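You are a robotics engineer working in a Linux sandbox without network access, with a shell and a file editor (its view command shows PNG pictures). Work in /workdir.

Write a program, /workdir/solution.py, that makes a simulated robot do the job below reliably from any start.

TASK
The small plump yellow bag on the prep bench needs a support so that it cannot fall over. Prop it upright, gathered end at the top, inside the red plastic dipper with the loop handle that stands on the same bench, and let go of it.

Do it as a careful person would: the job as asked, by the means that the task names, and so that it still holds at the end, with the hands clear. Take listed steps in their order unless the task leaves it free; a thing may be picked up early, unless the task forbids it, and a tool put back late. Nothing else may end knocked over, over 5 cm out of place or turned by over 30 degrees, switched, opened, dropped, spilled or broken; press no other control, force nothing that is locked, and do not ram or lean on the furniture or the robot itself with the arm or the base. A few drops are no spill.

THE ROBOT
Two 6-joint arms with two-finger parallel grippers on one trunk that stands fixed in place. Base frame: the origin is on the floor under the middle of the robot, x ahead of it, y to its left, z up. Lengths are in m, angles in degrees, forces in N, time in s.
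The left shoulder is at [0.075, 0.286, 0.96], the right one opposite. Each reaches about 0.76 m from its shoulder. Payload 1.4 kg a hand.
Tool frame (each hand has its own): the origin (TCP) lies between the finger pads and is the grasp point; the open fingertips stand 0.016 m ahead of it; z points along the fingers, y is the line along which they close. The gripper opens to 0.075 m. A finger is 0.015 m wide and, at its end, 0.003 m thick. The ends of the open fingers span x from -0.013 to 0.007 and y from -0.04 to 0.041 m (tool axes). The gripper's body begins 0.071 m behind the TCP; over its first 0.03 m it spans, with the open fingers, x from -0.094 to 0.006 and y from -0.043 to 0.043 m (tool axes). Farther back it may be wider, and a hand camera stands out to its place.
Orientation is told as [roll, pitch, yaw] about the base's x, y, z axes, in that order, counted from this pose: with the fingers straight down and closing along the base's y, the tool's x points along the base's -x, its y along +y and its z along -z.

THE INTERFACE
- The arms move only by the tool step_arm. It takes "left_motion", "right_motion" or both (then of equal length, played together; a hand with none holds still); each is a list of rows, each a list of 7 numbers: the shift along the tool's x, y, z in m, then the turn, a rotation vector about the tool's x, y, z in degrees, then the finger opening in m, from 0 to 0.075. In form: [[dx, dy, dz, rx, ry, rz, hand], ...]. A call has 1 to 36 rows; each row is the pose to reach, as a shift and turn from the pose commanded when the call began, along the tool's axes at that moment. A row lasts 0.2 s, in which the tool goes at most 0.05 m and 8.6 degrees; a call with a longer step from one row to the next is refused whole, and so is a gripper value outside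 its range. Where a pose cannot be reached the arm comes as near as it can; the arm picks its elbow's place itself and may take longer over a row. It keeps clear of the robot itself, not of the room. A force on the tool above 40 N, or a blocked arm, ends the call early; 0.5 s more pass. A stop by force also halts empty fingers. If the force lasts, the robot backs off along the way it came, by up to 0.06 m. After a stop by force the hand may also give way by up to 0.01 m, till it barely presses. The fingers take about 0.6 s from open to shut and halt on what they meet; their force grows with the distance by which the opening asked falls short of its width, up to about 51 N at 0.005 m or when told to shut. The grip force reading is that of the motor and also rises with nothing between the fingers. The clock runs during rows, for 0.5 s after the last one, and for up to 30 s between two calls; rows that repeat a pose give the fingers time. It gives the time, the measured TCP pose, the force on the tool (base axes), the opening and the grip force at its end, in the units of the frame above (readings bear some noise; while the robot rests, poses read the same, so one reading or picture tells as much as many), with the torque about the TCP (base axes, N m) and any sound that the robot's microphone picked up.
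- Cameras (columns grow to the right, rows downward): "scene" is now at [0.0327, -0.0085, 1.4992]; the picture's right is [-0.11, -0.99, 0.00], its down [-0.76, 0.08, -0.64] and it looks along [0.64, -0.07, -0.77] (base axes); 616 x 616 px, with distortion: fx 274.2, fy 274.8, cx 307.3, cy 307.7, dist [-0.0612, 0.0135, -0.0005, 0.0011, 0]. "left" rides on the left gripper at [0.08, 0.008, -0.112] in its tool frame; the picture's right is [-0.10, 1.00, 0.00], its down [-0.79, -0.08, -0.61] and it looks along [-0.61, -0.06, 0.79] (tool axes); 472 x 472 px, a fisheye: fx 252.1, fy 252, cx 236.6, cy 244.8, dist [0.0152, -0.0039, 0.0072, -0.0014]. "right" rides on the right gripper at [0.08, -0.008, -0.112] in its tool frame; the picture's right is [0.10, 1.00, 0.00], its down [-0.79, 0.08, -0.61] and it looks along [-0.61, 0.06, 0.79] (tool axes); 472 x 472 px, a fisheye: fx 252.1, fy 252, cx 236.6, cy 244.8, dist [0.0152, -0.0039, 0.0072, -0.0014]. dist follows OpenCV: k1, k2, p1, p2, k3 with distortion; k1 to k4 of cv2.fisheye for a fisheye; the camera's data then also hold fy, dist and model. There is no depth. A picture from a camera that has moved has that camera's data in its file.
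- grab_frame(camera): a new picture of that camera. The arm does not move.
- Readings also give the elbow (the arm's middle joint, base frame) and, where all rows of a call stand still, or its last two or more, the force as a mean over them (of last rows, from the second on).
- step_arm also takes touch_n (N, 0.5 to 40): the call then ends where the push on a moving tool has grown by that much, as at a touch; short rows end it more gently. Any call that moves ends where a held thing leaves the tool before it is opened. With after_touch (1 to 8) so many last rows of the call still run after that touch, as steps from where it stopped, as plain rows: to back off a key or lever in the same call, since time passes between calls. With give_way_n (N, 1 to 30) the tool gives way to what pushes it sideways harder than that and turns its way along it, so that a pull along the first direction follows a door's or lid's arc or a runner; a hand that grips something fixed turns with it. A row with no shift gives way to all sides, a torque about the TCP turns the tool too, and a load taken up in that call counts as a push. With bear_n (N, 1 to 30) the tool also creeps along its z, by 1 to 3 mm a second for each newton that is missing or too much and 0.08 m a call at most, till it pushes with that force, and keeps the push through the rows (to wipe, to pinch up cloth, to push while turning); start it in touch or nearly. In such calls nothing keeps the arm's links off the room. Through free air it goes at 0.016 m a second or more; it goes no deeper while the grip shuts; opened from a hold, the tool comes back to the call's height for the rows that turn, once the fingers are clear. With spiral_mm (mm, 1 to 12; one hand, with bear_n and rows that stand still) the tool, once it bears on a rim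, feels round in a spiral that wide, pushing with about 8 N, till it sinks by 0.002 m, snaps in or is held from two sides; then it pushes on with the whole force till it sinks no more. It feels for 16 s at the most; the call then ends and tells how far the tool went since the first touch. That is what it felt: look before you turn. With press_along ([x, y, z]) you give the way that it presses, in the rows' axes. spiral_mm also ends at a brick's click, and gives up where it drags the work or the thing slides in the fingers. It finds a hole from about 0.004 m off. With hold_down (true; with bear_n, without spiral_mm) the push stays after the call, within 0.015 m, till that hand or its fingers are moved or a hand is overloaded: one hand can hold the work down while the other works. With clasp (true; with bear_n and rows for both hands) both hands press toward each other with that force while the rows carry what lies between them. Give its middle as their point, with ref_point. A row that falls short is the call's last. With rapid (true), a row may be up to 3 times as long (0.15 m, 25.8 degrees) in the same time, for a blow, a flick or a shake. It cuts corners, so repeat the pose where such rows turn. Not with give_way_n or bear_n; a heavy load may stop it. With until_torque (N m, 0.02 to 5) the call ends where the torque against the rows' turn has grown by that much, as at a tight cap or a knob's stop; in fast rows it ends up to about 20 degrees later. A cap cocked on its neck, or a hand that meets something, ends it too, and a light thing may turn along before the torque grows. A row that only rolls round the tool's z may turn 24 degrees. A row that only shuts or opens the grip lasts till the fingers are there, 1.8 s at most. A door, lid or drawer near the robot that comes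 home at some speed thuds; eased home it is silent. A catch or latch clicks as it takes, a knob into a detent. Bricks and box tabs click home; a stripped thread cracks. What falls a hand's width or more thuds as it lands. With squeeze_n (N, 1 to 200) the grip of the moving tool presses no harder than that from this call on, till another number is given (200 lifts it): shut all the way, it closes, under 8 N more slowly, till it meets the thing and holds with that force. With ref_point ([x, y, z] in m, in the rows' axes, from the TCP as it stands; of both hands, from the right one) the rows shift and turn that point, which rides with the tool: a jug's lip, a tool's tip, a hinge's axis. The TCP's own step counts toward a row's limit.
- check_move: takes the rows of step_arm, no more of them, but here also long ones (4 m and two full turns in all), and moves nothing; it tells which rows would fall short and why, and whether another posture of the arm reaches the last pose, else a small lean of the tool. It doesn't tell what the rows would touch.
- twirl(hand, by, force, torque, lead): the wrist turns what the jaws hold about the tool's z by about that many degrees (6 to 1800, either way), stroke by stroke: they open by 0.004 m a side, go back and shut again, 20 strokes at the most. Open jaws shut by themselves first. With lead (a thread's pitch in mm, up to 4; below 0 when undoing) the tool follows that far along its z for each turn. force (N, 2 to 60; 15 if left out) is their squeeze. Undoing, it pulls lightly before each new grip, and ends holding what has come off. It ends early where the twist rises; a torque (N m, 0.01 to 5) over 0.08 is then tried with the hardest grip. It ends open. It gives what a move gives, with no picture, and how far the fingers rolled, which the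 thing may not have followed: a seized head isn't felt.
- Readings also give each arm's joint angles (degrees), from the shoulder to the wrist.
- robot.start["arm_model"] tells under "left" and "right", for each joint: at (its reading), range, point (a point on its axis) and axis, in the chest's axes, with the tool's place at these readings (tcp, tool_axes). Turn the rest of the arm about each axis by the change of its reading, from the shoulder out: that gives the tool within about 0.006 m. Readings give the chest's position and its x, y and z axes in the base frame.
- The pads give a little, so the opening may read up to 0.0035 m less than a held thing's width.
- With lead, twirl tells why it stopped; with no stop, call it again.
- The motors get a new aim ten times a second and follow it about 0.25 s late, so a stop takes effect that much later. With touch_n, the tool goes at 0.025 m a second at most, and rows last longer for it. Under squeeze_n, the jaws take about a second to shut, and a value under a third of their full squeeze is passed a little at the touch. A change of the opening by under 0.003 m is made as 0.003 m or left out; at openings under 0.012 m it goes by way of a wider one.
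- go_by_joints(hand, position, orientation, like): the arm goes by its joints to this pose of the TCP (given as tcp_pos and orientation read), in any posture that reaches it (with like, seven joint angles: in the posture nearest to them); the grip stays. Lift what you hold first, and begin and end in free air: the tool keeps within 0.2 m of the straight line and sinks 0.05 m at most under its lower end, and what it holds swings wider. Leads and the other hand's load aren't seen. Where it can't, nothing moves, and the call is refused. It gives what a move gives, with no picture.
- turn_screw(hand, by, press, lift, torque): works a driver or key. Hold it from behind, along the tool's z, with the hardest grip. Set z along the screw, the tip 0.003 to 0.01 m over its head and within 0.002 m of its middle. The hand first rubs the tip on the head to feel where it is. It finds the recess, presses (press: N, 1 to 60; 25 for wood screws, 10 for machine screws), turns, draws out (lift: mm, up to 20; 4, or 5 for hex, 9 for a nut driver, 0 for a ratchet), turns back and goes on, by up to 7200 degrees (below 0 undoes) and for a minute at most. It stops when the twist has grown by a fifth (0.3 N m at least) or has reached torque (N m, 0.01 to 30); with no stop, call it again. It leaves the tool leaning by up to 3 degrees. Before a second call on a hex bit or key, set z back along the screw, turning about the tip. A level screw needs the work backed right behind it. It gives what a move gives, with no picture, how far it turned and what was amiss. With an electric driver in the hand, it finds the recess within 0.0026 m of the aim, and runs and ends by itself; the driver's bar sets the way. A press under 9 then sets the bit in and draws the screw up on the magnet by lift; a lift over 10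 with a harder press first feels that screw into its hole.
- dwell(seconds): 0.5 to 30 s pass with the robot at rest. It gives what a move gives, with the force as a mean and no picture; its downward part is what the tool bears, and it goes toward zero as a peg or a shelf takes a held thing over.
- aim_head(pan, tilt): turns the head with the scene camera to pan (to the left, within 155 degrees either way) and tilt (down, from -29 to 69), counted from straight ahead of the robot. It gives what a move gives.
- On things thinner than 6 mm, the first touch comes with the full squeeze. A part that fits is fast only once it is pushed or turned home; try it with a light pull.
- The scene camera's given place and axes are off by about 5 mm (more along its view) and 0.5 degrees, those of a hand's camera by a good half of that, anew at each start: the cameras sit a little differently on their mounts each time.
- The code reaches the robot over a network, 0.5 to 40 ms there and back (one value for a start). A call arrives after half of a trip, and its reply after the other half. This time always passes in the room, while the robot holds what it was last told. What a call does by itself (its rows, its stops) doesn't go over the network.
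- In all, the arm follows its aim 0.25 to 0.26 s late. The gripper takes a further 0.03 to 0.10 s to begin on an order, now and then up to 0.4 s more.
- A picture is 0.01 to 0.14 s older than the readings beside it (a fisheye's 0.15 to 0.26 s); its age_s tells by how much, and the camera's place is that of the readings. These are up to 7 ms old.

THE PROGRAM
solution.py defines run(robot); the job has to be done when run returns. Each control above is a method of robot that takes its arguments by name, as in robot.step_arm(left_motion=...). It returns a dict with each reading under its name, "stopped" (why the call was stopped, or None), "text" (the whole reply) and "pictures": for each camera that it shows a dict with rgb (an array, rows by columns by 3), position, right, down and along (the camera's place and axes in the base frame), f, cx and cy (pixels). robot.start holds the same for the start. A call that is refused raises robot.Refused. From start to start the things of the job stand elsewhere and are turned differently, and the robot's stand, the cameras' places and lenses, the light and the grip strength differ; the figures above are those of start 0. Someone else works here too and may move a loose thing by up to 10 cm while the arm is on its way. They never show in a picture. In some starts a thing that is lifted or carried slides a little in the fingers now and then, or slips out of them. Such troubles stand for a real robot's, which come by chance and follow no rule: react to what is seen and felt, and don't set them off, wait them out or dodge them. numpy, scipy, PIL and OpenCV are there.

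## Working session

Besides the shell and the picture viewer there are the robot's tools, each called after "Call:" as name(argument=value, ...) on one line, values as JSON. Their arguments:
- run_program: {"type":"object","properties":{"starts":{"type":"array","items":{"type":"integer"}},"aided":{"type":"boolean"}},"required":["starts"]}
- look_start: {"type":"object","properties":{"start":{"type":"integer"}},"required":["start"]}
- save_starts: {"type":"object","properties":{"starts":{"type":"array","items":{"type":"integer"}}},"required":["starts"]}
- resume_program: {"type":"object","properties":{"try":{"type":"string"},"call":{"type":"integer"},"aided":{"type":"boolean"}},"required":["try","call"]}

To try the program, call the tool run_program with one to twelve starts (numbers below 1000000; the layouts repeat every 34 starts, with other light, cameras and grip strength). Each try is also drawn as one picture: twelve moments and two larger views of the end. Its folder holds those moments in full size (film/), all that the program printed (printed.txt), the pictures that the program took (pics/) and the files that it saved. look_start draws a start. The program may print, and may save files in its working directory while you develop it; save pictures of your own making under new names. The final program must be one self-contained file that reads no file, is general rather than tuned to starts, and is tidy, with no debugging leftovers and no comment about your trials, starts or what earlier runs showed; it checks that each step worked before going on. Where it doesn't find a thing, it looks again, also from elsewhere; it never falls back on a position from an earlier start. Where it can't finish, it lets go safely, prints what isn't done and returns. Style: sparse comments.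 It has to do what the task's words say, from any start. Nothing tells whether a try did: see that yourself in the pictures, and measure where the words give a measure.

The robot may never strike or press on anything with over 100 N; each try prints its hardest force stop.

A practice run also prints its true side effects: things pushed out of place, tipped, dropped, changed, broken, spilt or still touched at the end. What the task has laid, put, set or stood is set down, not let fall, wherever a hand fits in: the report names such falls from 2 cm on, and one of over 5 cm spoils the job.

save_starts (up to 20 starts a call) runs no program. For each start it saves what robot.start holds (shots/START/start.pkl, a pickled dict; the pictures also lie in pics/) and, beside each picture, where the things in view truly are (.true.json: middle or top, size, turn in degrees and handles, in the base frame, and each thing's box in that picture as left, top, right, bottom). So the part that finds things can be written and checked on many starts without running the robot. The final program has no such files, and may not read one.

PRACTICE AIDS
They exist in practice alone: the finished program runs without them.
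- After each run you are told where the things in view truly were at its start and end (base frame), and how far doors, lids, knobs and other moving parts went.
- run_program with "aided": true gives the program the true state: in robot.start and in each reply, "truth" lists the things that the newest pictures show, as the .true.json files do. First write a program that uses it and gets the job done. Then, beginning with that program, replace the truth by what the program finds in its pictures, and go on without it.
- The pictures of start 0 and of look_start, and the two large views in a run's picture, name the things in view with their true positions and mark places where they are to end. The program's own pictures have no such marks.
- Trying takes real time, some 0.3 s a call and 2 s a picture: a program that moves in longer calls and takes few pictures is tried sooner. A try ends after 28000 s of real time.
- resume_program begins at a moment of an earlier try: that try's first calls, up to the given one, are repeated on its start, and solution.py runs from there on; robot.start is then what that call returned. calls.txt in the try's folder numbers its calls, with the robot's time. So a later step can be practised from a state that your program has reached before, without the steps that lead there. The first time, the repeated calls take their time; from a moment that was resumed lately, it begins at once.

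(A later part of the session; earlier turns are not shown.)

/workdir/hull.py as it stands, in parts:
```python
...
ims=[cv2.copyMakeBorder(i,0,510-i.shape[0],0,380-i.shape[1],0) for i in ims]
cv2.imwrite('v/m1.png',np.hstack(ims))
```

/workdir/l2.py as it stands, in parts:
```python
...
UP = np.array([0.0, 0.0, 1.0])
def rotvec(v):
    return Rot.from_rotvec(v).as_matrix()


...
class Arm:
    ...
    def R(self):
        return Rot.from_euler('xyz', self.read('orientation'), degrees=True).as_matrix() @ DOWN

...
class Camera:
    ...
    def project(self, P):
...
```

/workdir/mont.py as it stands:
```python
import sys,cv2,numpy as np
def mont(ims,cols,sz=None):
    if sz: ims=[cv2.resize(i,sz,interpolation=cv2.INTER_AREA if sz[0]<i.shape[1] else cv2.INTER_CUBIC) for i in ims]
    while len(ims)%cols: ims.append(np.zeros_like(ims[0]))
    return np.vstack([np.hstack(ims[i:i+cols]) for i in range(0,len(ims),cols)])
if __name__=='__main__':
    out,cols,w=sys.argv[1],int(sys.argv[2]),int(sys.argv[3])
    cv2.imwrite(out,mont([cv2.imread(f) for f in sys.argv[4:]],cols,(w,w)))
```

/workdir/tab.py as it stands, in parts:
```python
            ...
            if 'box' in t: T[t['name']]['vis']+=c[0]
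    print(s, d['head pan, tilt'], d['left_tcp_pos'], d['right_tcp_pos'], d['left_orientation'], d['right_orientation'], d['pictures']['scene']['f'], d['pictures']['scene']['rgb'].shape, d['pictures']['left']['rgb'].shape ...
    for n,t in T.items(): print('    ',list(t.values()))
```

Call:
run_program(starts=[0,1,2,5,7,10,11,12,14,17], aided=true)

```text
start 0: the program ran to its end; ended at 29 s after 22 calls; force stops 0; side effects: none; picture: runs/003_start0/film.png
truly, at the start (base frame, m): mung bean packet middle [0.534, -0.179, 0.857], turned -66.0 degrees; water dipper middle [0.532, 0.145, 0.845], turned 138.0 degrees
truly, at the end (base frame, m): mung bean packet middle [0.534, -0.179, 0.857], turned -66.0 degrees; dipper top [0.55, 0.129, 0.804], turned 138.0 degrees
truly, parts that move: spoon drawer slides from 0 (shut) to 315 (open) mm: 0 at the start, 0 to 0 on the way, 0 at the end; utensil drawer slides from 0 (shut) to 315 (open) mm: 0 at the start, 0 to 0 on the way, 0 at the end
right 0 50 [0.0019 0.0003 0.0067] [ 0.7 -0.6 -0.2] [-1.4 -1.3  1.7] None 6.8
right 35 60 [-0.0009  0.0011 -0.0026] [-0.6 -0.1 -0.3] [-7.7  1.5  0.1] None 8.5
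right 35 60 [ 0.0031 -0.002   0.0035] [-0.2 -0.2  0.2] [ 0.1 -0.2  2.3] None 9.4
right 0 60 [-0.0032  0.0011 -0.0084] [0.1 1.1 0.5] [ 4.  -0.4 -0.2] None 11.2
right -35 60 [ 0.0003 -0.0011  0.0058] [ 0.4 -0.6  0.1] [-5.  -4.9  0.1] None 12.9
right 0 50 [-0.0004  0.0016 -0.0076] [-0.1  0.5 -0.7] [-0.6  0.4 -2.8] None 14.7
left 0 60 [-0.0023  0.0032  0.0063] [-0.4  0.6  0.3] [-7.5  6.5 -3. ] None 22.2
left 25 60 [ 0.0015 -0.0023  0.0037] [-0.5 -0.8 -0.6] [-6.8 11.2 -2.5] None 23.6
left 25 60 [-0.0002  0.0008 -0.0059] [ 0.4  0.3 -0.1] [-3.1  5.2 -3. ] None 24.3

start 1: the program ran to its end; ended at 29 s after 21 calls; force stops 0; side effects: none; picture: runs/003_start1/film.png
truly, at the start (base frame, m): mung bean packet middle [0.611, -0.191, 0.857], turned -139.0 degrees; water dipper middle [0.588, 0.138, 0.845], turned -87.0 degrees
truly, at the end (base frame, m): mung bean packet middle [0.611, -0.191, 0.857], turned -139.0 degrees; dipper top [0.587, 0.162, 0.804], turned -87.0 degrees
truly, parts that move: spoon drawer slides from 0 (shut) to 315 (open) mm: 0 at the start, 0 to 0 on the way, 0 at the end; utensil drawer slides from 0 (shut) to 315 (open) mm: 0 at the start, 0 to 0 on the way, 0 at the end
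right 0 50 [-0.0019 -0.0012  0.004 ] [0.6 0.1 0.2] [-5.8 -1.8 -0.4] None 7.2
right 35 60 [0.0016 0.0023 0.0006] [-0.2 -0.3 -0.4] [-3.3  0.4  1.3] None 8.9
right 35 60 [ 0.003  -0.0019  0.0044] [-0.2 -0.8 -0.1] [ 4.1 -1.6  0. ] None 9.8
right 0 60 [-0.0021  0.0012 -0.0126] [-0.1  1.7  0.5] [ 2.6 -0.2 -1.6] None 11.4
right -35 60 [-0.0008 -0.0012  0.0082] [ 0.5 -1.1  0.3] [-3.6 -3.5 -2.4] None 13.1
right 0 50 [-0.0008  0.0021 -0.0097] [-0.3  1.1 -0.7] [ 0.5  0.1 -3.5] None 14.8
left 0 60 [0.0013 0.0011 0.0084] [-0.7  0.1  0.2] [ 1.1 -1.3  1. ] None 22.8
left 25 60 [ 0.0022 -0.0023  0.0045] [-0.1 -0.5 -0.5] [-6.6  9.4 -1.8] None 24.3
no left 25

start 2: the program ran to its end; ended at 28 s after 19 calls; force stops 0; side effects: none; picture: runs/003_start2/film.png
truly, at the start (base frame, m): mung bean packet middle [0.631, -0.185, 0.857], turned -25.0 degrees; water dipper middle [0.522, 0.07, 0.845], turned -77.0 degrees
truly, at the end (base frame, m): mung bean packet middle [0.631, -0.185, 0.857], turned -25.0 degrees; dipper top [0.516, 0.093, 0.804], turned -77.0 degrees
truly, parts that move: spoon drawer slides from 0 (shut) to 315 (open) mm: 0 at the start, 0 to 0 on the way, 0 at the end; utensil drawer slides from 0 (shut) to 315 (open) mm: 0 at the start, 0 to 0 on the way, 0 at the end
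right 0 50 [-0.0037  0.      0.0029] [0.4 0.6 0.4] [-6.9 -1.6 -0.9] None 7.4
right 35 60 [0.0041 0.0008 0.0045] [-0.2 -1.3 -0.4] [-1.6  1.  -0.1] None 9.1
right 35 60 [ 0.004  -0.0024  0.0035] [ 0.1 -0.6  0. ] [-1.  -0.4  2.9] None 10.0
right 0 60 [-0.0041  0.0019 -0.013 ] [0.1 2.1 0.4] [ 4.6  0.5 -1.1] None 11.7
right -35 60 [-0.0022 -0.0013  0.0078] [ 0.3 -0.8  0.1] [-3.4 -3.5 -0.6] None 13.5
right 0 50 [-0.0002  0.0018 -0.0116] [-0.4  0.9 -0.7] [ 0.  -0.1 -3.3] None 15.2
left 0 60 [-0.002   0.0011  0.0053] [-0.2  0.7  0.2] [-9.9  9.  -3. ] None 23.2
no left 25
no left 25

start 5: the program ran to its end; ended at 29 s after 22 calls; force stops 0; side effects: none; picture: runs/003_start5/film.png
truly, at the start (base frame, m): mung bean packet middle [0.508, -0.113, 0.857], turned -96.0 degrees; dipper top [0.541, 0.143, 0.804], turned 66.0 degrees; water dipper middle [0.551, 0.164, 0.845], turned 66.0 degrees
truly, at the end (base frame, m): mung bean packet middle [0.508, -0.113, 0.857], turned -96.0 degrees; dipper top [0.541, 0.143, 0.804], turned 66.0 degrees; water dipper middle [0.551, 0.164, 0.845], turned 66.0 degrees
truly, parts that move: spoon drawer slides from 0 (shut) to 315 (open) mm: 0 at the start, 0 to 0 on the way, 0 at the end; utensil drawer slides from 0 (shut) to 315 (open) mm: 0 at the start, 0 to 0 on the way, 0 at the end
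right 0 50 [0.0027 0.0009 0.0072] [ 0.5 -0.2  0.2] [-0.2 -0.9  2. ] None 7.3
right 35 60 [-0.003  -0.0001 -0.0057] [-0.1  0.5 -1. ] [-3.   0.8  1.2] None 9.2
right 35 60 [ 0.0054 -0.0014  0.0057] [-0.1 -0.6  0.2] [-1.  -0.7  3.3] None 10.1
right 0 60 [-0.0022  0.0006 -0.0066] [-0.1  0.2  0.8] [ 4.9  0.1 -3.4] None 12.1
right -35 60 [-0.0001 -0.0007  0.0028] [ 0.5 -0.3  0.1] [-1.9 -4.5 -0.7] None 13.8
right 0 50 [-0.0017  0.002  -0.0065] [-0.6  0.9 -0.9] [-3.7 -1.3 -3.6] None 15.6
left 0 60 [-0.0029  0.0015  0.0047] [-0.4  0.5  0. ] [-5.7  5.4 -1.2] None 22.6
left 25 60 [ 0.0028 -0.002   0.0034] [-0.1 -1.1 -0.6] [-4.1  6.8 -1.5] None 24.0
left 25 60 [ 0.0003 -0.0006 -0.0085] [0.5 0.8 0.2] [-0.8  1.4 -1. ] None 24.9

start 7: the program ran to its end; ended at 29 s after 22 calls; force stops 0; side effects: none; picture: runs/003_start7/film.png
truly, at the start (base frame, m): mung bean packet middle [0.508, -0.139, 0.857], turned -53.0 degrees; water dipper middle [0.557, 0.039, 0.845], turned 147.0 degrees
truly, at the end (base frame, m): mung bean packet middle [0.508, -0.139, 0.857], turned -53.0 degrees; dipper top [0.577, 0.026, 0.804], turned 147.0 degrees
truly, parts that move: spoon drawer slides from 0 (shut) to 315 (open) mm: 0 at the start, 0 to 0 on the way, 0 at the end; utensil drawer slides from 0 (shut) to 315 (open) mm: 0 at the start, 0 to 0 on the way, 0 at the end
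right 0 50 [0.0016 0.0017 0.0098] [ 1.  -0.5  0.3] [1.5 0.  3.2] None 7.1
right 35 60 [-0.0027  0.0004 -0.0032] [-0.5  0.  -0.5] [-4.5  1.9 -0.4] None 8.9
right 35 60 [ 0.0037 -0.0033  0.0029] [-0.2 -0.3 -0.1] [-1.5 -1.8  2.8] None 9.9
right 0 60 [-0.0041  0.0012 -0.0071] [0.1 1.1 0.7] [ 4.7  0.4 -3.2] None 11.5
right -35 60 [-0.0014 -0.0004  0.0033] [ 0.4 -0.2  0.2] [-1.3 -2.1 -0.7] None 13.3
right 0 50 [ 0.0019  0.0009 -0.0064] [-0.3  0.2 -0.9] [-1.6 -0.9 -3.4] None 15.0
left 0 60 [-0.0005  0.003   0.0045] [-0.6  0.7  0.2] [-4.5  5.5 -1.7] None 22.3
left 25 60 [ 0.0029 -0.0017  0.0033] [-0.1 -1.2 -0.6] [-4.3  8.3 -2.1] None 23.7
left 25 60 [-0.0002  0.0003 -0.0077] [0.6 0.7 0.3] [-3.5  6.4 -3.3] None 24.5

start 10: the program ran to its end; ended at 31 s after 22 calls; force stops 0; side effects: none; picture: runs/003_start10/film.png
truly, at the start (base frame, m): mung bean packet middle [0.585, -0.105, 0.857], turned 35.0 degrees; water dipper middle [0.605, 0.161, 0.845], turned -175.0 degrees
truly, at the end (base frame, m): mung bean packet middle [0.585, -0.105, 0.857], turned 35.0 degrees; dipper top [0.629, 0.163, 0.804], turned -175.0 degrees
truly, parts that move: spoon drawer slides from 0 (shut) to 315 (open) mm: 0 at the start, 0 to 0 on the way, 0 at the end; utensil drawer slides from 0 (shut) to 315 (open) mm: 0 at the start, 0 to 0 on the way, 0 at the end
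right 0 50 [-0.0039 -0.0035  0.0019] [0.2 0.5 0.3] [-4.1 -2.7 -1. ] None 7.7
right 35 60 [0.0031 0.0036 0.0041] [ 0.  -0.9 -0.4] [-8.5  1.6 -0.8] None 9.5
right 35 60 [ 0.0028 -0.002   0.0035] [-0.1 -0.3 -0.1] [0.7 0.3 2.8] None 10.5
right 0 60 [-0.0004  0.0004 -0.011 ] [-0.1  1.   0.5] [4.  0.9 0.1] None 12.2
right -35 60 [-0.0004 -0.001   0.0068] [ 0.5 -0.8 -0.2] [-5.  -6.1  0.4] None 14.0
right 0 50 [-0.0024  0.003  -0.009 ] [-0.6  1.  -0. ] [-4.  -0.8 -3.2] None 16.0
left 0 60 [0.0001 0.002  0.0047] [-0.4  0.6  0.4] [-7.3  6.2 -2.1] None 23.7
left 25 60 [ 0.0012 -0.0012  0.003 ] [-0.  -1.  -0.8] [-3.1  5.  -2.2] None 25.1
left 25 60 [-0.0003 -0.0005 -0.0017] [0.2 0.3 0. ] [-1.9  2.4 -2.1] None 26.0

start 11: the program ran to its end; ended at 32 s after 22 calls; force stops 0; side effects: none; picture: runs/003_start11/film.png
truly, at the start (base frame, m): mung bean packet middle [0.689, -0.054, 0.857], turned 175.0 degrees; water dipper middle [0.578, 0.131, 0.845], turned -107.0 degrees
truly, at the end (base frame, m): mung bean packet middle [0.689, -0.054, 0.857], turned 175.0 degrees; dipper top [0.585, 0.154, 0.804], turned -107.0 degrees
truly, parts that move: spoon drawer slides from 0 (shut) to 315 (open) mm: 0 at the start, 0 to 0 on the way, 0 at the end
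right 0 50 [-0.0019 -0.0032  0.0076] [ 0.4  0.  -0.1] [-10.6  -5.   -2.7] None 8.3
right 35 60 [0.0015 0.0025 0.0018] [ 0.2 -0.7 -0. ] [-10.   -0.1  -1.6] None 10.1
right 35 60 [ 0.001 -0.002  0.004] [ 0.  -0.1  0.1] [-5.4 -1.1  0.4] None 11.1
right 0 60 [-0.0016  0.0003 -0.0176] [-0.6  1.8  0.4] [5.6 1.1 0.3] None 12.8
right -35 60 [-0.0008 -0.0002  0.0137] [ 0.6 -1.3  0. ] [-6.4 -5.3 -1.1] None 14.6
right 0 50 [ 0.0004  0.0026 -0.0119] [-0.4  0.3 -0.6] [-0.3  0.2 -2.3] None 16.4
left 0 60 [-0.0017  0.0001  0.0054] [-0.8  0.2 -0.1] [-4.7  2.9 -0.5] None 24.9
left 25 60 [ 0.0027 -0.0013  0.0034] [ 0.2 -0.5 -0.8] [-7.8  5.8 -0.9] None 26.2
left 25 60 [ 0.001   0.0004 -0.0034] [-0.   0.   0.1] [-10.4   9.6  -3.4] None 27.0

start 12: the program ran to its end; ended at 30 s after 22 calls; force stops 0; side effects: none; picture: runs/003_start12/film.png
truly, at the start (base frame, m): mung bean packet middle [0.536, -0.18, 0.857], turned 177.0 degrees; water dipper middle [0.564, 0.092, 0.845], turned 13.0 degrees
truly, at the end (base frame, m): mung bean packet middle [0.536, -0.18, 0.857], turned 177.0 degrees; dipper top [0.541, 0.087, 0.804], turned 13.0 degrees
truly, parts that move: spoon drawer slides from 0 (shut) to 315 (open) mm: 0 at the start, 0 to 0 on the way, 0 at the end; utensil drawer slides from 0 (shut) to 315 (open) mm: 0 at the start, 0 to 0 on the way, 0 at the end
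right 0 50 [-0.0012 -0.0011  0.0048] [0.3 0.2 0.5] [-4.3 -1.4  0.8] None 6.9
right 35 60 [-0.0025  0.0014 -0.0038] [-0.3 -0.2 -0.6] [-2.6  2.1  1.9] None 8.9
right 35 60 [ 0.0037 -0.0013  0.0046] [-0.  -0.6 -0. ] [ 1.1 -0.9  2.5] None 9.8
right 0 60 [-0.0017  0.0005 -0.0073] [0.1 1.5 0.5] [ 3.5  0.3 -1.1] None 11.4
right -35 60 [ 0.0001 -0.0007  0.0046] [ 0.3 -0.9 -0. ] [-4.3 -5.9  1.2] None 13.4
right 0 50 [-0.002   0.0019 -0.0076] [-0.2  0.8 -0.3] [ 0.1  0.7 -1.2] None 15.1
left 0 60 [-0.0006  0.005   0.005 ] [-0.6  0.6  0.1] [-7.3  7.4 -1.3] None 22.6
left 25 60 [ 0.0016 -0.0035  0.0045] [-0.4 -0.7 -0.7] [-6.5 10.5 -1.6] None 24.1
left 25 60 [ 0.0003 -0.0007 -0.0045] [0.4 0.1 0.1] [ 0.9 -3.   0.8] None 24.8

start 14: the program ran to its end; ended at 28 s after 19 calls; force stops 0; side effects: none; picture: runs/003_start14/film.png
truly, at the start (base frame, m): mung bean packet middle [0.645, -0.189, 0.857], turned 40.0 degrees; water dipper middle [0.607, 0.114, 0.845], turned 90.0 degrees
truly, at the end (base frame, m): mung bean packet middle [0.645, -0.189, 0.857], turned 40.0 degrees; dipper top [0.607, 0.091, 0.804], turned 90.0 degrees
truly, parts that move: spoon drawer slides from 0 (shut) to 315 (open) mm: 0 at the start, 0 to 0 on the way, 0 at the end; utensil drawer slides from 0 (shut) to 315 (open) mm: 0 at the start, 0 to 0 on the way, 0 at the end
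right 0 50 [-0.0036 -0.0008  0.0026] [0.3 0.7 0.1] [-7.6 -2.5 -1.5] None 7.4
right 35 60 [0.0026 0.0022 0.0029] [ 0.  -1.  -0.4] [-3.   0.8  0.8] None 9.1
right 35 60 [ 0.0034 -0.0019  0.0038] [ 0.3 -0.3  0.2] [-2.3 -0.9  2.4] None 10.1
right 0 60 [-0.0011  0.0001 -0.012 ] [-0.2  1.2  0.5] [ 2.7 -0.1  0.4] None 11.8
right -35 60 [ 0.     -0.0007  0.0085] [ 0.2 -1.2 -0. ] [-8.3 -5.  -0.4] None 13.6
right 0 50 [-0.0016  0.0027 -0.0123] [-0.3  1.4 -0.5] [ 6.2  2.5 -1.3] None 15.4
left 0 60 [0.0026 0.003  0.0087] [-1.1 -0.2  0.4] [-10.1   9.7  -3.8] None 23.4
no left 25
no left 25

start 17: the program ran to its end; ended at 31 s after 22 calls; force stops 0; side effects: none; picture: runs/003_start17/film.png
truly, at the start (base frame, m): mung bean packet middle [0.63, -0.089, 0.857], turned 97.0 degrees; water dipper middle [0.637, 0.139, 0.845], turned -23.0 degrees
truly, at the end (base frame, m): mung bean packet middle [0.63, -0.089, 0.857], turned 97.0 degrees; dipper top [0.615, 0.148, 0.804], turned -23.0 degrees
truly, parts that move: spoon drawer slides from 0 (shut) to 315 (open) mm: 0 at the start, 0 to 0 on the way, 0 at the end; utensil drawer slides from 0 (shut) to 315 (open) mm: 0 at the start, 0 to 0 on the way, 0 at the end
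right 0 50 [-0.0048 -0.0022  0.0043] [0.2 0.6 0.2] [-6.  -2.3 -1.5] None 7.9
right 35 60 [0.0025 0.0026 0.0009] [ 0.  -1.  -0.6] [-5.3 -0.4  0.2] None 9.7
right 35 60 [ 0.0021 -0.0019  0.0031] [-0.2  0.2  0.1] [-1.1 -0.1  1.6] None 10.6
right 0 60 [-0.0022  0.0017 -0.0122] [0.1 1.2 0.8] [ 5.1  0.7 -1.6] None 12.4
right -35 60 [ 0.0007 -0.0008  0.0099] [ 0.4 -1.3  0.2] [-2.3 -2.9  0. ] None 14.2
right 0 50 [-0.0021  0.0009 -0.0137] [-0.3  1.3 -1.1] [-4.9 -1.5 -2.7] None 16.0
left 0 60 [-0.0011  0.0026  0.0062] [-0.6  0.4  0.1] [-2.8  2.2  0. ] None 23.9
left 25 60 [ 0.0015 -0.004   0.0043] [-0.1 -0.9 -0.7] [-1.6  3.  -0.7] None 25.3
left 25 60 [ 0.0007  0.0011 -0.0046] [0.4 0.3 0.1] [-10.1  10.2  -4.4] None 26.0
```

```bash
cd /workdir; cat > data.py <<'E'
import pickle,glob,cv2
from l2 import *
from mont import mont
from scipy import ndimage as ndi, optimize as opt
def load(pat):
    out=[]
    for f in sorted(glob.glob(pat)):
        for c,p,s in pickle.load(open(f,'rb')):
            T={t['name']:t for t in s.get('truth',[])}
            out.append((f.split('/')[1],c,p,s,T))
    return out
E
python3 - <<'E'
from data import *
ims=[]
for run,c,p,s,T in load('runs/003_*/log.pkl'):
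    if c=='scene' or s[c+'_tcp_pos'][2]>0.915: continue
    b=T['mung bean packet']; cam=Camera(p); O=np.array(b['centre'])
    d=O-cam.pos; az=(np.degrees(np.arctan2(d[1],d[0]))-b['yaw'])%360
    z=d/np.linalg.norm(d); x=np.cross(z,UP); x/=np.linalg.norm(x); y=np.cross(z,x)
    g=np.mgrid[-0.075:0.075:0.0005,-0.05:0.05:0.0005]
    uv=cam.project(O+g[1][...,None]*x+g[0][...,None]*y).astype(np.float32)
    im=cv2.remap(cam.rgb[:,:,::-1].copy(),uv[...,0],uv[...,1],cv2.INTER_CUBIC)
    cv2.putText(im,f'{az:.0f} {run[9:]}',(3,15),0,0.5,(255,0,0))
    ims.append((az,im))
ims.sort(key=lambda a:a[0])
cv2.imwrite('v/m1.png',mont([i for a,i in ims],10))
E
```

```text
(no output)
```

View /workdir/v/m1.png

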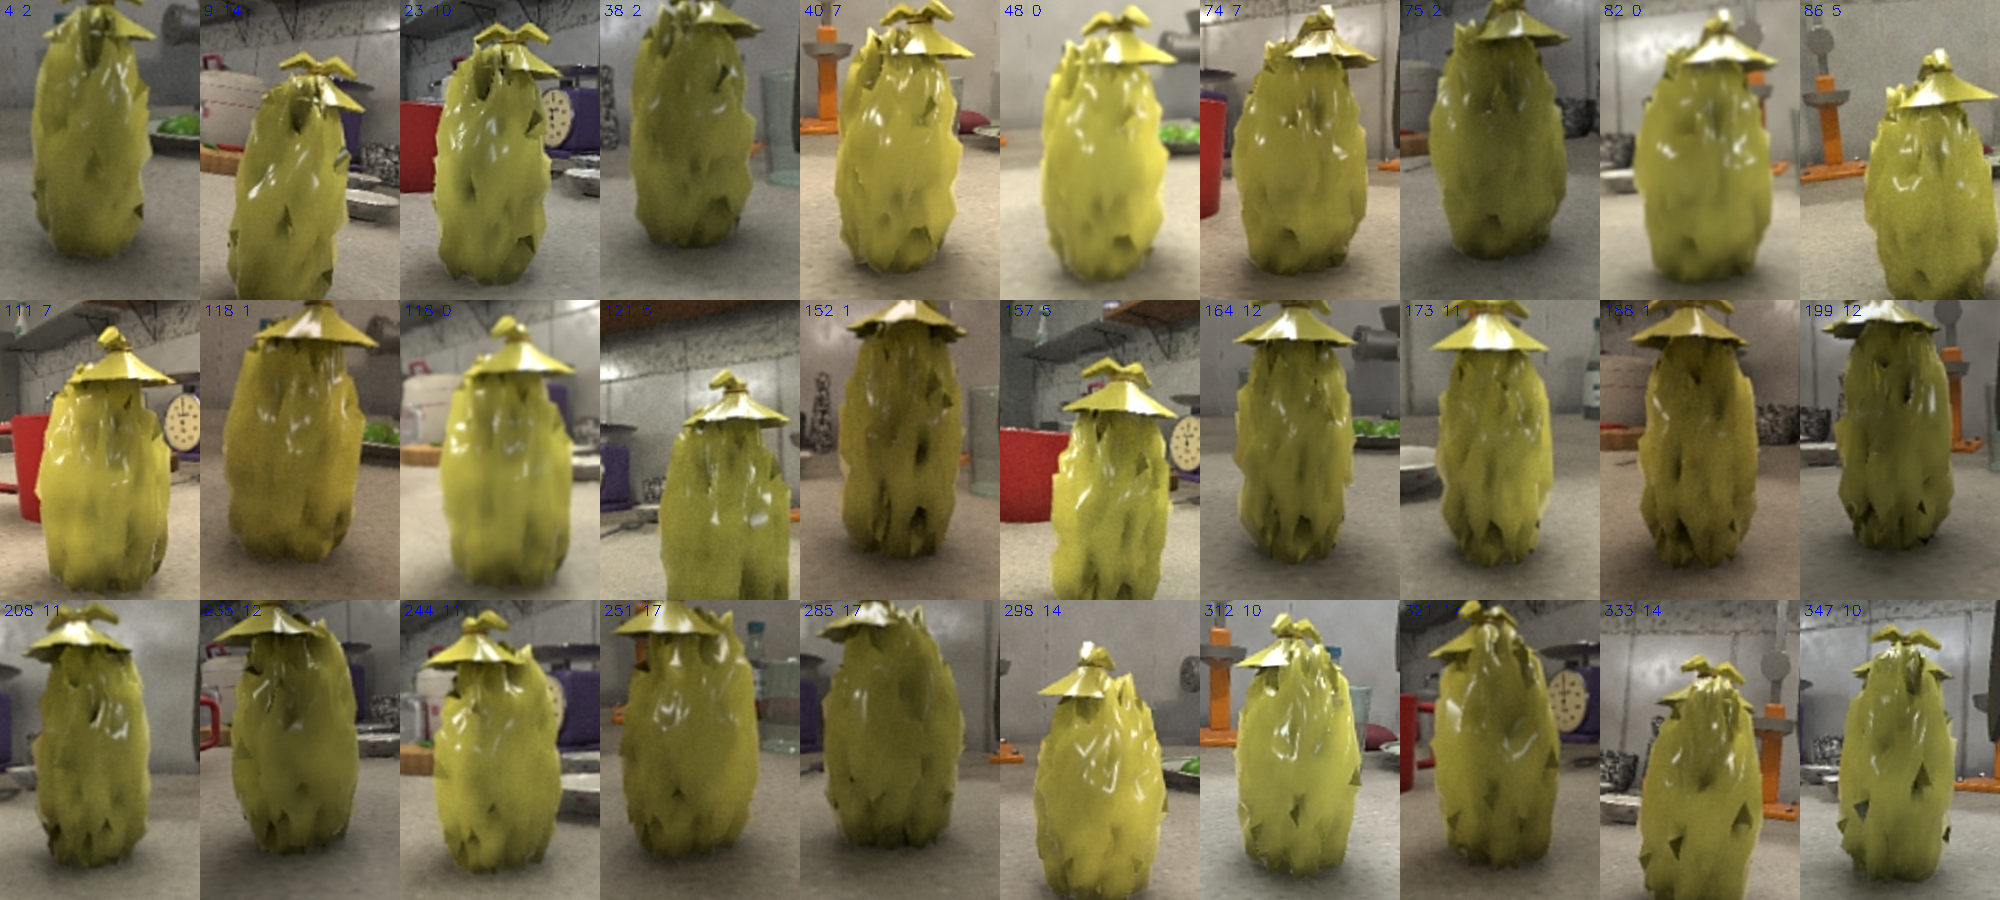

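```bash
cd /workdir; cat > learn.py <<'E'
from data import *
from scipy.sparse import lil_matrix
ANG=np.linspace(0,2*np.pi,48,endpoint=False); NORM=np.c_[np.cos(ANG),np.sin(ANG)]
CIRC=NORM[::3]
def balance(rgb):
    f=cv2.GaussianBlur(rgb.astype(np.float32),(0,0),0.7)
    hi,lo=f.max(2),f.min(2)
    g=f[(hi>70)&(hi<240)&(hi-lo<0.35*hi)]
    m=np.median(g/g.mean(1,keepdims=True),0)
    return f/m
def yellow(f):
    r,g,b=f[...,0],f[...,1],f[...,2]
    return (np.minimum(r,g)-b-np.abs(r-g))/(np.maximum(r,g)+12)
def red(f):
    r,g,b=f[...,0],f[...,1],f[...,2]
    return (r-np.maximum(g,b)-np.abs(g-b))/(r+15)
def outline(score,thr,u):
    lab,n=ndi.label(score>thr)
    d=ndi.distance_transform_edt(lab==0,return_indices=True)[1]
    u=np.clip(u.round().astype(int),0,len(score)-1)
    sizes=np.bincount(lab.ravel()); sizes[0]=0
    win=lab[max(0,u[1]-25):u[1]+25,max(0,u[0]-25):u[0]+25]; c=np.bincount(win.ravel()); c[0]=0
    m=ndi.binary_fill_holes(lab==c.argmax())
    c=max(cv2.findContours(m.astype(np.uint8),0,1)[0],key=len)[:,0].astype(float)
    return c,m
def ring(x,y,z,a,b): return np.c_[x+a*CIRC[:,0],y+b*CIRC[:,1],np.full(len(CIRC),z)]
ZS=[0,0.014,0.04,0.07,0.095]
def parts(m):
    body=np.vstack([ring(m[3*i],0,z,m[3*i+1],m[3*i+2]) for i,z in enumerate(ZS)]+[ring(m[15],0,m[18],m[16],m[17])])
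    hat=np.vstack([ring(m[19],0,m[20],m[21],m[21]),[[m[19],0,m[22]]]])
    knot=np.array([[m[23],s*m[24],m[25]] for s in (-1,1)]+[[m[23]+s*0.004,0,m[26]] for s in (-1,1)]+[[m[23],0,m[22]-0.005]])
    return [body,hat,knot]
def sdist(cam,ps,R,t,pts):
    pn=pts@NORM.T
    return np.min([(pn-(cam.project(p@R.T+t)@NORM.T).max(0)).max(1) for p in ps],0)+0.5
if __name__=='__main__':
    V=[]
    for run,c,p,s,T in load('runs/00[23]_*/log.pkl'):
        if c=='scene': continue
        b=T['mung bean packet']; cam=Camera(p); O=np.array(b['centre']); O[2]=0.8
        pts,m=outline(yellow(balance(cam.rgb)),0.2,cam.project(O+[0,0,0.05]))
        V.append(dict(run=run,c=c,cam=cam,O=O,yaw=np.radians(b['yaw']),pts=pts[np.linspace(0,len(pts)-1,90).astype(int)],x=np.zeros(6),tcp=np.array(s[c+'_tcp_pos'])))
    m=np.array([0,.022,.018, 0,.03,.025, 0,.033,.028, 0,.032,.027, 0,.024,.02, -.005,.012,.01,.113, .012,.105,.026,.12, .012,.015,.125,.13])
    def vres(v,ps,x):
        E=rotvec(x[3:]); t=v['tcp']+E@(v['O']+x[:3]-v['tcp'])
        return np.r_[sdist(v['cam'],ps,E@rotvec([0,0,v['yaw']]),t,v['pts']),x[:3]/0.004,x[3:]/0.04]
    for v in V: v['x']=opt.least_squares(lambda x:vres(v,parts(m),x),v['x'],x_scale=[.01]*3+[.05]*3,loss='soft_l1').x
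    n=len(m); S=lil_matrix((96*len(V)+n,n+6*len(V)))
    for i in range(len(V)): S[96*i:96*i+96,:n]=1; S[96*i:96*i+96,n+6*i:n+6*i+6]=1
    S[96*len(V):,:n]=1
    m0=m.copy()
    def res(X):
        ps=parts(X[:n]); return np.r_[np.concatenate([vres(v,ps,X[n+6*i:n+6*i+6]) for i,v in enumerate(V)]),(X[:n]-m0)/0.01]
    r=opt.least_squares(res,np.r_[m,np.concatenate([v['x'] for v in V])],jac_sparsity=S,loss='soft_l1',x_scale=np.r_[[.01]*n,np.tile([.01]*3+[.05]*3,len(V))],max_nfev=60)
    m=r.x[:n]; print((m[:15].reshape(5,3)*1000).round(1),(m[15:]*1000).round(1)); np.save('v/m.npy',m)
    ims=[]
    X=r.x[n:].reshape(-1,6)
    print('mean',X.mean(0).round(4),'sd',X.std(0).round(4),'max',np.abs(X).max(0).round(4), 'res',np.median(np.abs(r.fun)))
    for v,x in list(zip(V,X))[::4][:20]:
        im=cv2.resize(v['cam'].rgb[:,:,::-1],None,fx=2,fy=2); E=rotvec(x[3:]); t=v['tcp']+E@(v['O']+x[:3]-v['tcp'])
        for p in parts(m):
            h=cv2.convexHull((v['cam'].project(p@(E@rotvec([0,0,v['yaw']])).T+t)*2+.5).astype(np.int32)); cv2.polylines(im,[h],True,(255,0,0),1)
        for q in v['pts']: cv2.circle(im,(q*2).astype(int),1,(0,0,255),-1)
        c=(v['pts'].mean(0)*2).astype(int); im=cv2.copyMakeBorder(im,200,200,200,200,0)[c[1]:c[1]+400,c[0]+70:c[0]+330]
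        ims.append(im[::-1,::-1].copy())
    cv2.imwrite('v/m1.png',mont(ims,10,(195,300)))
    for run in sorted({v['run'] for v in V}):
        for c in ('right','left'):
            x=np.array([x for v,x in zip(V,X) if v['run']==run and v['c']==c]); print(run,c,(x[:,:3].mean(0)*1000).round(),(x[:,:3].std(0)*1000).round(),np.degrees(x[:,3:].mean(0)).round(1),np.degrees(x[:,3:].std(0)).round(1))
E
time python3 learn.py
```

```text
[[ 2.3 24.9 19.9]
 [ 3.3 30.  25.9]
 [ 2.2 34.1 27.9]
 [ 1.8 32.9 27.1]
 [ 1.  21.9 20.9]] [-13.8   0.   10.8 108.   10.6 101.8  28.  117.    7.7  28.3 121.2 125.1]
mean [ 0.001  -0.0001 -0.0018  0.0018 -0.0208  0.0129] sd [0.0056 0.0056 0.0099 0.045  0.0705 0.0551] max [0.0173 0.0166 0.0324 0.0998 0.1991 0.1676] res 0.9217049909855177
002_start3 right [ 5.  4. -6.] [2. 5. 3.] [-0.8  0.9  0.8] [1.8 0.8 3. ]
002_start3 left [ 6. -0.  1.] [2. 4. 1.] [-5.  -0.1  1. ] [0.5 0.4 1.7]
003_start0 right [-1. -1. -7.] [5. 4. 4.] [-0.6 -3.2  2.2] [1.5 2.8 3.3]
003_start0 left [ -3.   5. -11.] [5. 2. 1.] [ 2.1 -1.5  0.3] [0.8 1.7 1.2]
003_start1 right [-4.  1.  5.] [2. 2. 3.] [ 2.7 -2.8 -1.4] [1.7 1.5 1.7]
003_start1 left [-6.  3. -1.] [0. 6. 2.] [ 0.8 -4.5  1.1] [1.3 1.1 2.4]
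003_start10 right [ 2.  1. -2.] [3. 3. 2.] [ 1.7  2.2 -0.4] [1.2 1.1 0.9]
003_start10 left [-6. -4. 12.] [10.  1.  1.] [-1.5 -2.4  0.3] [0.5 1.8 1. ]
003_start11 right [ 5. -0. -2.] [4. 4. 5.] [ 0.8 -4.   3.4] [1.6 3.7 1.4]
003_start11 left [ -3.   8. -13.] [0. 2. 2.] [-3.  -0.3  0.4] [0.2 0.2 1.6]
003_start12 right [1. 1. 2.] [1. 5. 2.] [ 1.3 -7.   1.5] [2.5 2.7 2.2]
003_start12 left [-7. -4.  5.] [1. 1. 0.] [-3.7 -4.1 -1.4] [0.7 0.4 0.8]
003_start14 right [ 3.  2. -9.] [ 5.  8. 10.] [ 2.3  6.5 -3.3] [1.8 3.5 3.6]
003_start14 left [  2. -14.  32.] [0. 0. 0.] [-1.7 -0.1 -1.3] [0. 0. 0.]
003_start17 right [-1. -1.  8.] [3. 3. 2.] [-0.8 -2.8  2.4] [1.6 2.  1.8]
003_start17 left [ 2. -5.  4.] [3. 4. 1.] [-3.9  0.5  2.7] [1.2 1.  1. ]
003_start2 right [-1.  1.  5.] [3. 6. 3.] [ 1.3 -4.9  1.9] [1.1 1.8 3.5]
003_start2 left [13.  0.  9.] [0. 0. 0.] [ 5.7  5.5 -1. ] [0. 0. 0.]
003_start5 right [  8.  -6. -24.] [6. 6. 3.] [-1.1  3.5  0.5] [2.6 1.9 4. ]
003_start5 left [-6. -4.  2.] [1. 2. 0.] [-0.6 -2.5  2.3] [1.1 0.3 0.2]
003_start7 right [ 3. -1. -6.] [4. 6. 4.] [ 1.3 -1.5  2.7] [1.6 2.9 3.6]
003_start7 left [-2.  0.  2.] [7. 0. 2.] [-0.6 -1.3 -4.3] [0.4 1.4 1.8]
real	0m16.480s
user	0m16.089s
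sys	0m0.366s
```

View /workdir/v/m1.png

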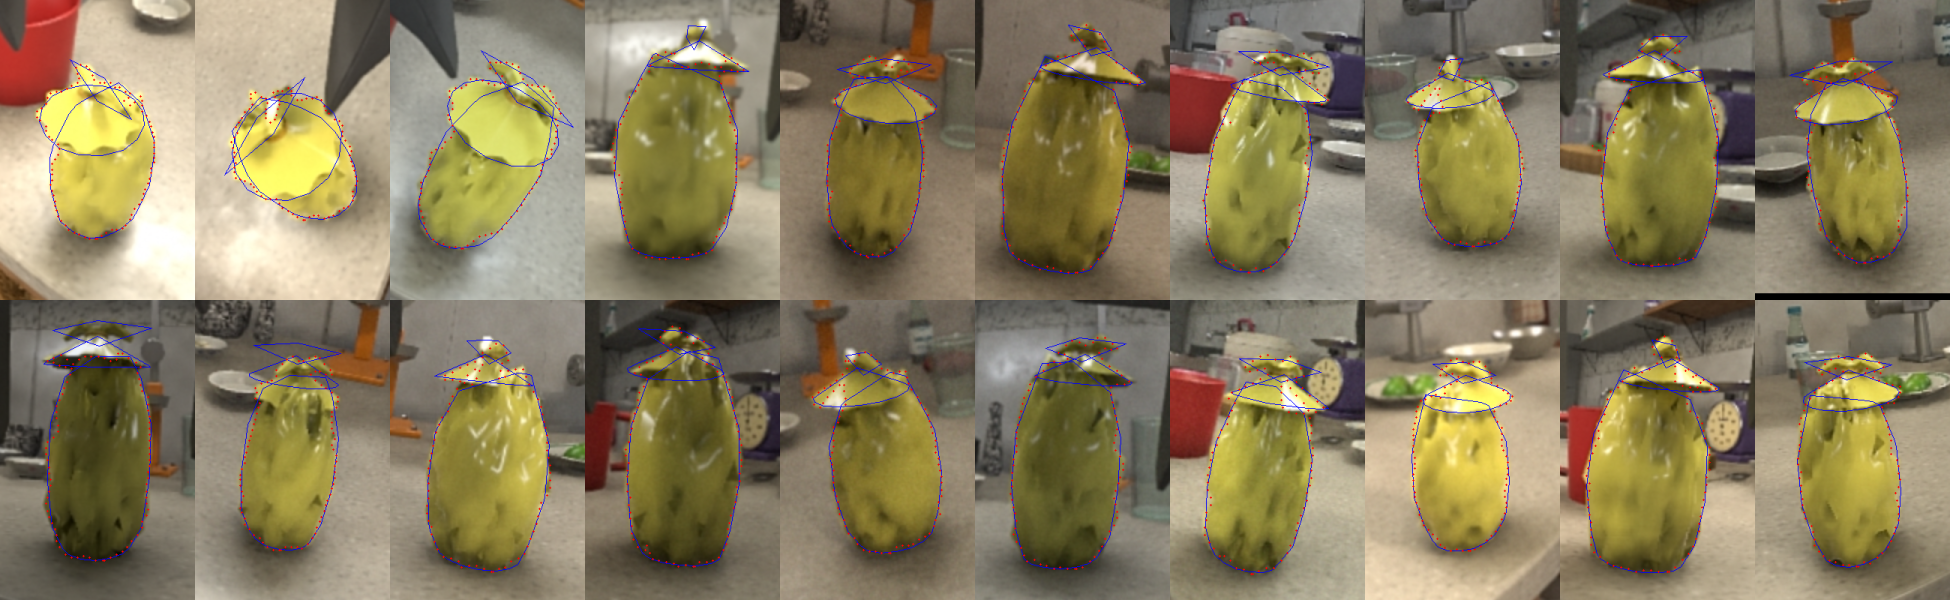

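```bash
cd /workdir; cat > learn2.py <<'E'
from learn import *
S=[];V=[]
for run,c,p,s,T in load('runs/00[23]_*/log.pkl'):
    if 'water dipper' not in T or c!='scene' or s['right_tcp_pos'][1]>-0.4 or s['left_tcp_pos'][1]<0.4: continue
    d=T['water dipper']; cam=Camera(p); y=np.radians(d['yaw']); O=np.array(d['centre'])-0.0235*np.array([np.cos(y),np.sin(y),0]); O[2]=0.8
    if any(v['run']==run for v in V): continue
    sc=red(balance(cam.rgb)); 
    V.append(dict(run=run,cam=cam,O=O,y=y,sc=sc))
ims=[]
for v in V:
    u=v['cam'].project(v['O']).astype(int)
    f=balance(v['cam'].rgb)
    sl=np.s_[u[1]-90:u[1]+70,u[0]-70:u[0]+190]
    ims.append(np.vstack([v['cam'].rgb[sl][:,:,::-1],np.dstack([0*v['sc'][sl],np.clip(yellow(f)[sl]*400,0,255),np.clip(v['sc'][sl]*400,0,255)]).astype(np.uint8)]))
cv2.imwrite('v/m1.png',mont(ims[:10],5,(390,480)))
E
python3 learn2.py
```

```text
(no output)
```

View /workdir/v/m1.png

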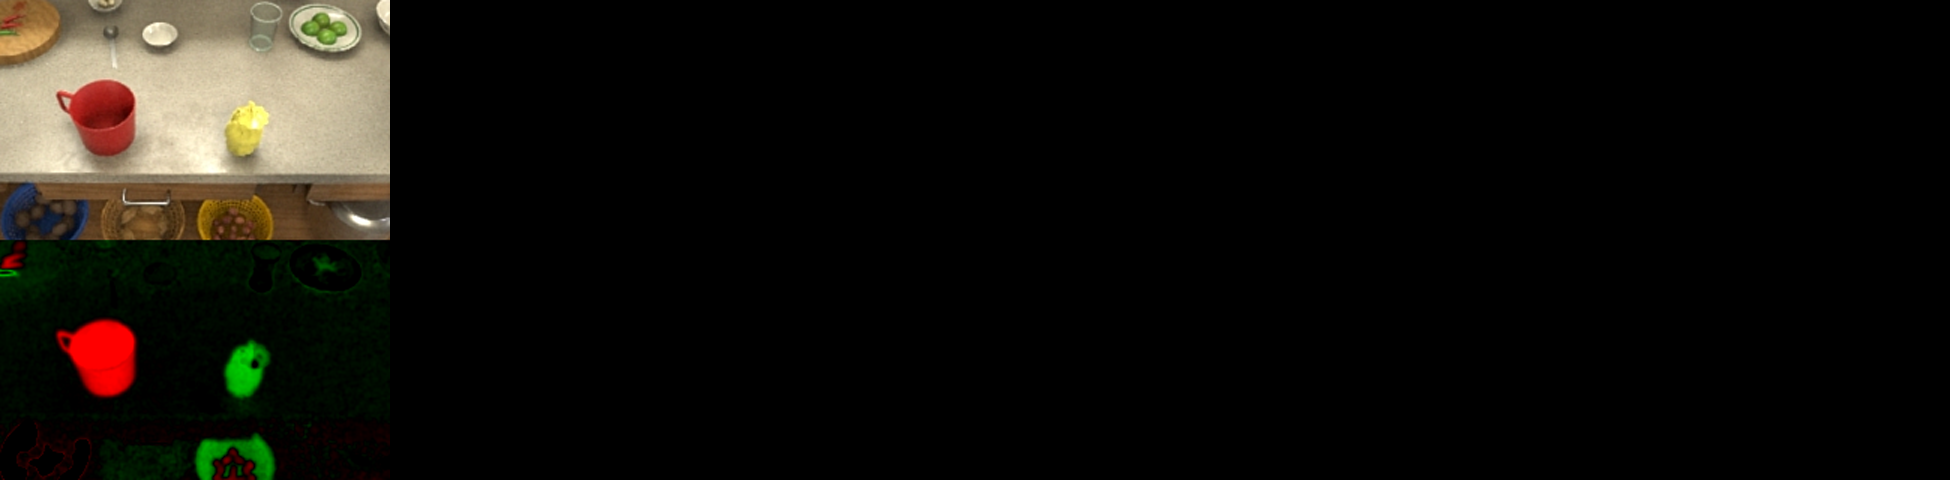

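```bash
cd /workdir; cat > learn2.py <<'E'
from learn import *
C2=NORM
def cup(r0,r1,h=0.09): return [np.vstack([np.c_[r0*C2,np.zeros(48)],np.c_[r1*C2,np.full(48,h)]])]
D=load('runs/00[23]_*/log.pkl')
pos={}
for run,c,p,s,T in D:
    if 'dipper' in T: pos[run]=np.r_[T['dipper']['top'][:2],0.8]
pos['002_start3']=np.array([0.599,0.101,0.8])
seen=set()
for run,c,p,s,T in D:
    if c=='scene' and run in seen: continue
    seen.add(run)
    O=pos[run]; cam=Camera(p); u=cam.project(O+[0,0,0.045])
    if c!='scene' and not(60<u[0]<410 and 50<u[1]<200): continue
    sc=red(balance(cam.rgb)); 
    pts,m=outline(sc,0.33,u)
    def res(x):
        return np.r_[sdist(cam,cup(x[6],0.06,x[7]),rotvec(x[3:6]),O+x[:3],pts),x[:3]/[0.01,0.01,0.01 if c!='scene' else 0.0001],x[3:6]/(0.04 if c!='scene' else 0.003)]
    r=opt.least_squares(res,[0,0,0,0,0,0,0.048,0.09],x_scale=0.01,loss='cauchy')
    print(run,c,(r.x[:3]*1000).round(1),np.degrees(r.x[3:6]).round(1),(r.x[6:]*1000).round(1),np.median(np.abs(r.fun)).round(2),np.median(sc[m]).round(2))
E
python3 learn2.py
```

```text
002_start3 scene [ 0.6 -1.6  0. ] [-0.1 -0.  -0. ] [47.1 95.9] 0.43 0.64
002_start3 right [ 5.5 -3.7  0.6] [ 1.2  3.8 -1.3] [48.3 94.8] 0.43 0.62
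002_start3 right [ 8.2 -0.5 -6.9] [1.4 1.5 0. ] [50.2 96.9] 0.43 0.63
002_start3 right [ 7.9  6.6 -0.4] [0.2 0.4 0. ] [52.2 92.2] 0.49 0.61
003_start0 scene [-11.9   6.1  -0. ] [ 0.1  0.  -0. ] [50.1 88.4] 0.5 0.63
003_start0 right [-13.1 -18.7  -2.9] [-0.  -3.8 -0.1] [48.8 82.8] 0.51 0.6
003_start1 scene [15.3  8.7  0. ] [-0. -0. -0.] [47.4 97. ] 0.5 0.63
003_start1 right [ 5.2 -1.9 16.2] [-0.6  0.3  0.1] [48.1 92.8] 0.26 0.6
003_start10 scene [-7.3  3.2 -0. ] [-0.  0. -0.] [46.3 96.8] 0.27 0.64
003_start10 right [-1.4 -5.9  6.7] [ 0.9  0.8 -0.6] [49.5 86.1] 0.43 0.6
003_start10 right [-22.3 -37.2   9.8] [-0.1  2.8 -0.4] [38.9 83.2] 0.76 0.6
003_start11 scene [ 7.4 -1.8 -0. ] [-0.1 -0.  -0. ] [54.1 85.3] 0.52 0.62
003_start11 right [ 8.2  8.3 -4.8] [-4.1 -0.9 -0.2] [50.5 93.9] 0.28 0.59
003_start12 scene [-2.3  3.2 -0. ] [-0.  0. -0.] [49. 94.] 0.29 0.64
003_start12 right [-0.6 -5.8 15. ] [ 1.4 -2.9  0.7] [49.2 85.3] 0.6 0.59
003_start14 scene [ 2.   8.3 -0. ] [ 0.  0. -0.] [47.8 94.5] 0.41 0.64
003_start14 right [-2.4 13.6  4.9] [2.4 6.  0.1] [51.  94.2] 0.35 0.6
003_start17 scene [-5.1 -4.5 -0. ] [ 0.  0. -0.] [43.8 95.8] 0.42 0.63
003_start17 right [ 5.   4.7 11.4] [ 0.5 -1.1 -0.5] [50.6 90.4] 0.6 0.58
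003_start17 right [4.7 2.9 3.5] [-1.1 -1.9 -0.1] [50.9 91.7] 0.52 0.59
003_start2 scene [-12.1  -0.7   0. ] [ 0. -0. -0.] [44.6 99.2] 0.43 0.62
003_start2 right [ 5.5 10.6 -7.8] [-1.9 -3.7 -0.5] [52.2 93.1] 0.38 0.59
003_start5 scene [-0.3 -4.7 -0. ] [-0.1  0.  -0. ] [45.5 99. ] 0.3 0.64
003_start5 right [ -4.1  -7.6 -55.3] [-4.   5.6  0.2] [51.1 95. ] 0.33 0.6
003_start5 right [ -1.5   3.8 -34.6] [-2.4  6.1 -0. ] [51.  92.8] 0.41 0.61
003_start5 right [ 12.9  72.1 -51.8] [-0.5  4.8  0.3] [ 50.3 103. ] 0.46 0.61
003_start7 scene [-1.2  4.1 -0. ] [ 0.1  0.  -0. ] [46.7 92.1] 0.37 0.64
003_start7 right [12.3  1.  -3.5] [-0.4 -0.2 -0. ] [49.9 91.5] 0.82 0.6
003_start7 right [-13.3  50.5 -36.3] [-7.7 -5.   0.1] [ -9.6 106.6] 1.52 0.55
003_start7 right [ 21.3 244.  -71.1] [0.2 0.6 0.1] [-36.2 146.9] 1.16 0.48
003_start7 right [-1.7 -4.9  5.7] [-1.  -0.3  0.1] [46.4 87.2] 1.01 0.55
003_start7 left [ 6.5 -4.8 -6.8] [-0.9  2.5  1.2] [49.4 99. ] 0.65 0.54
```

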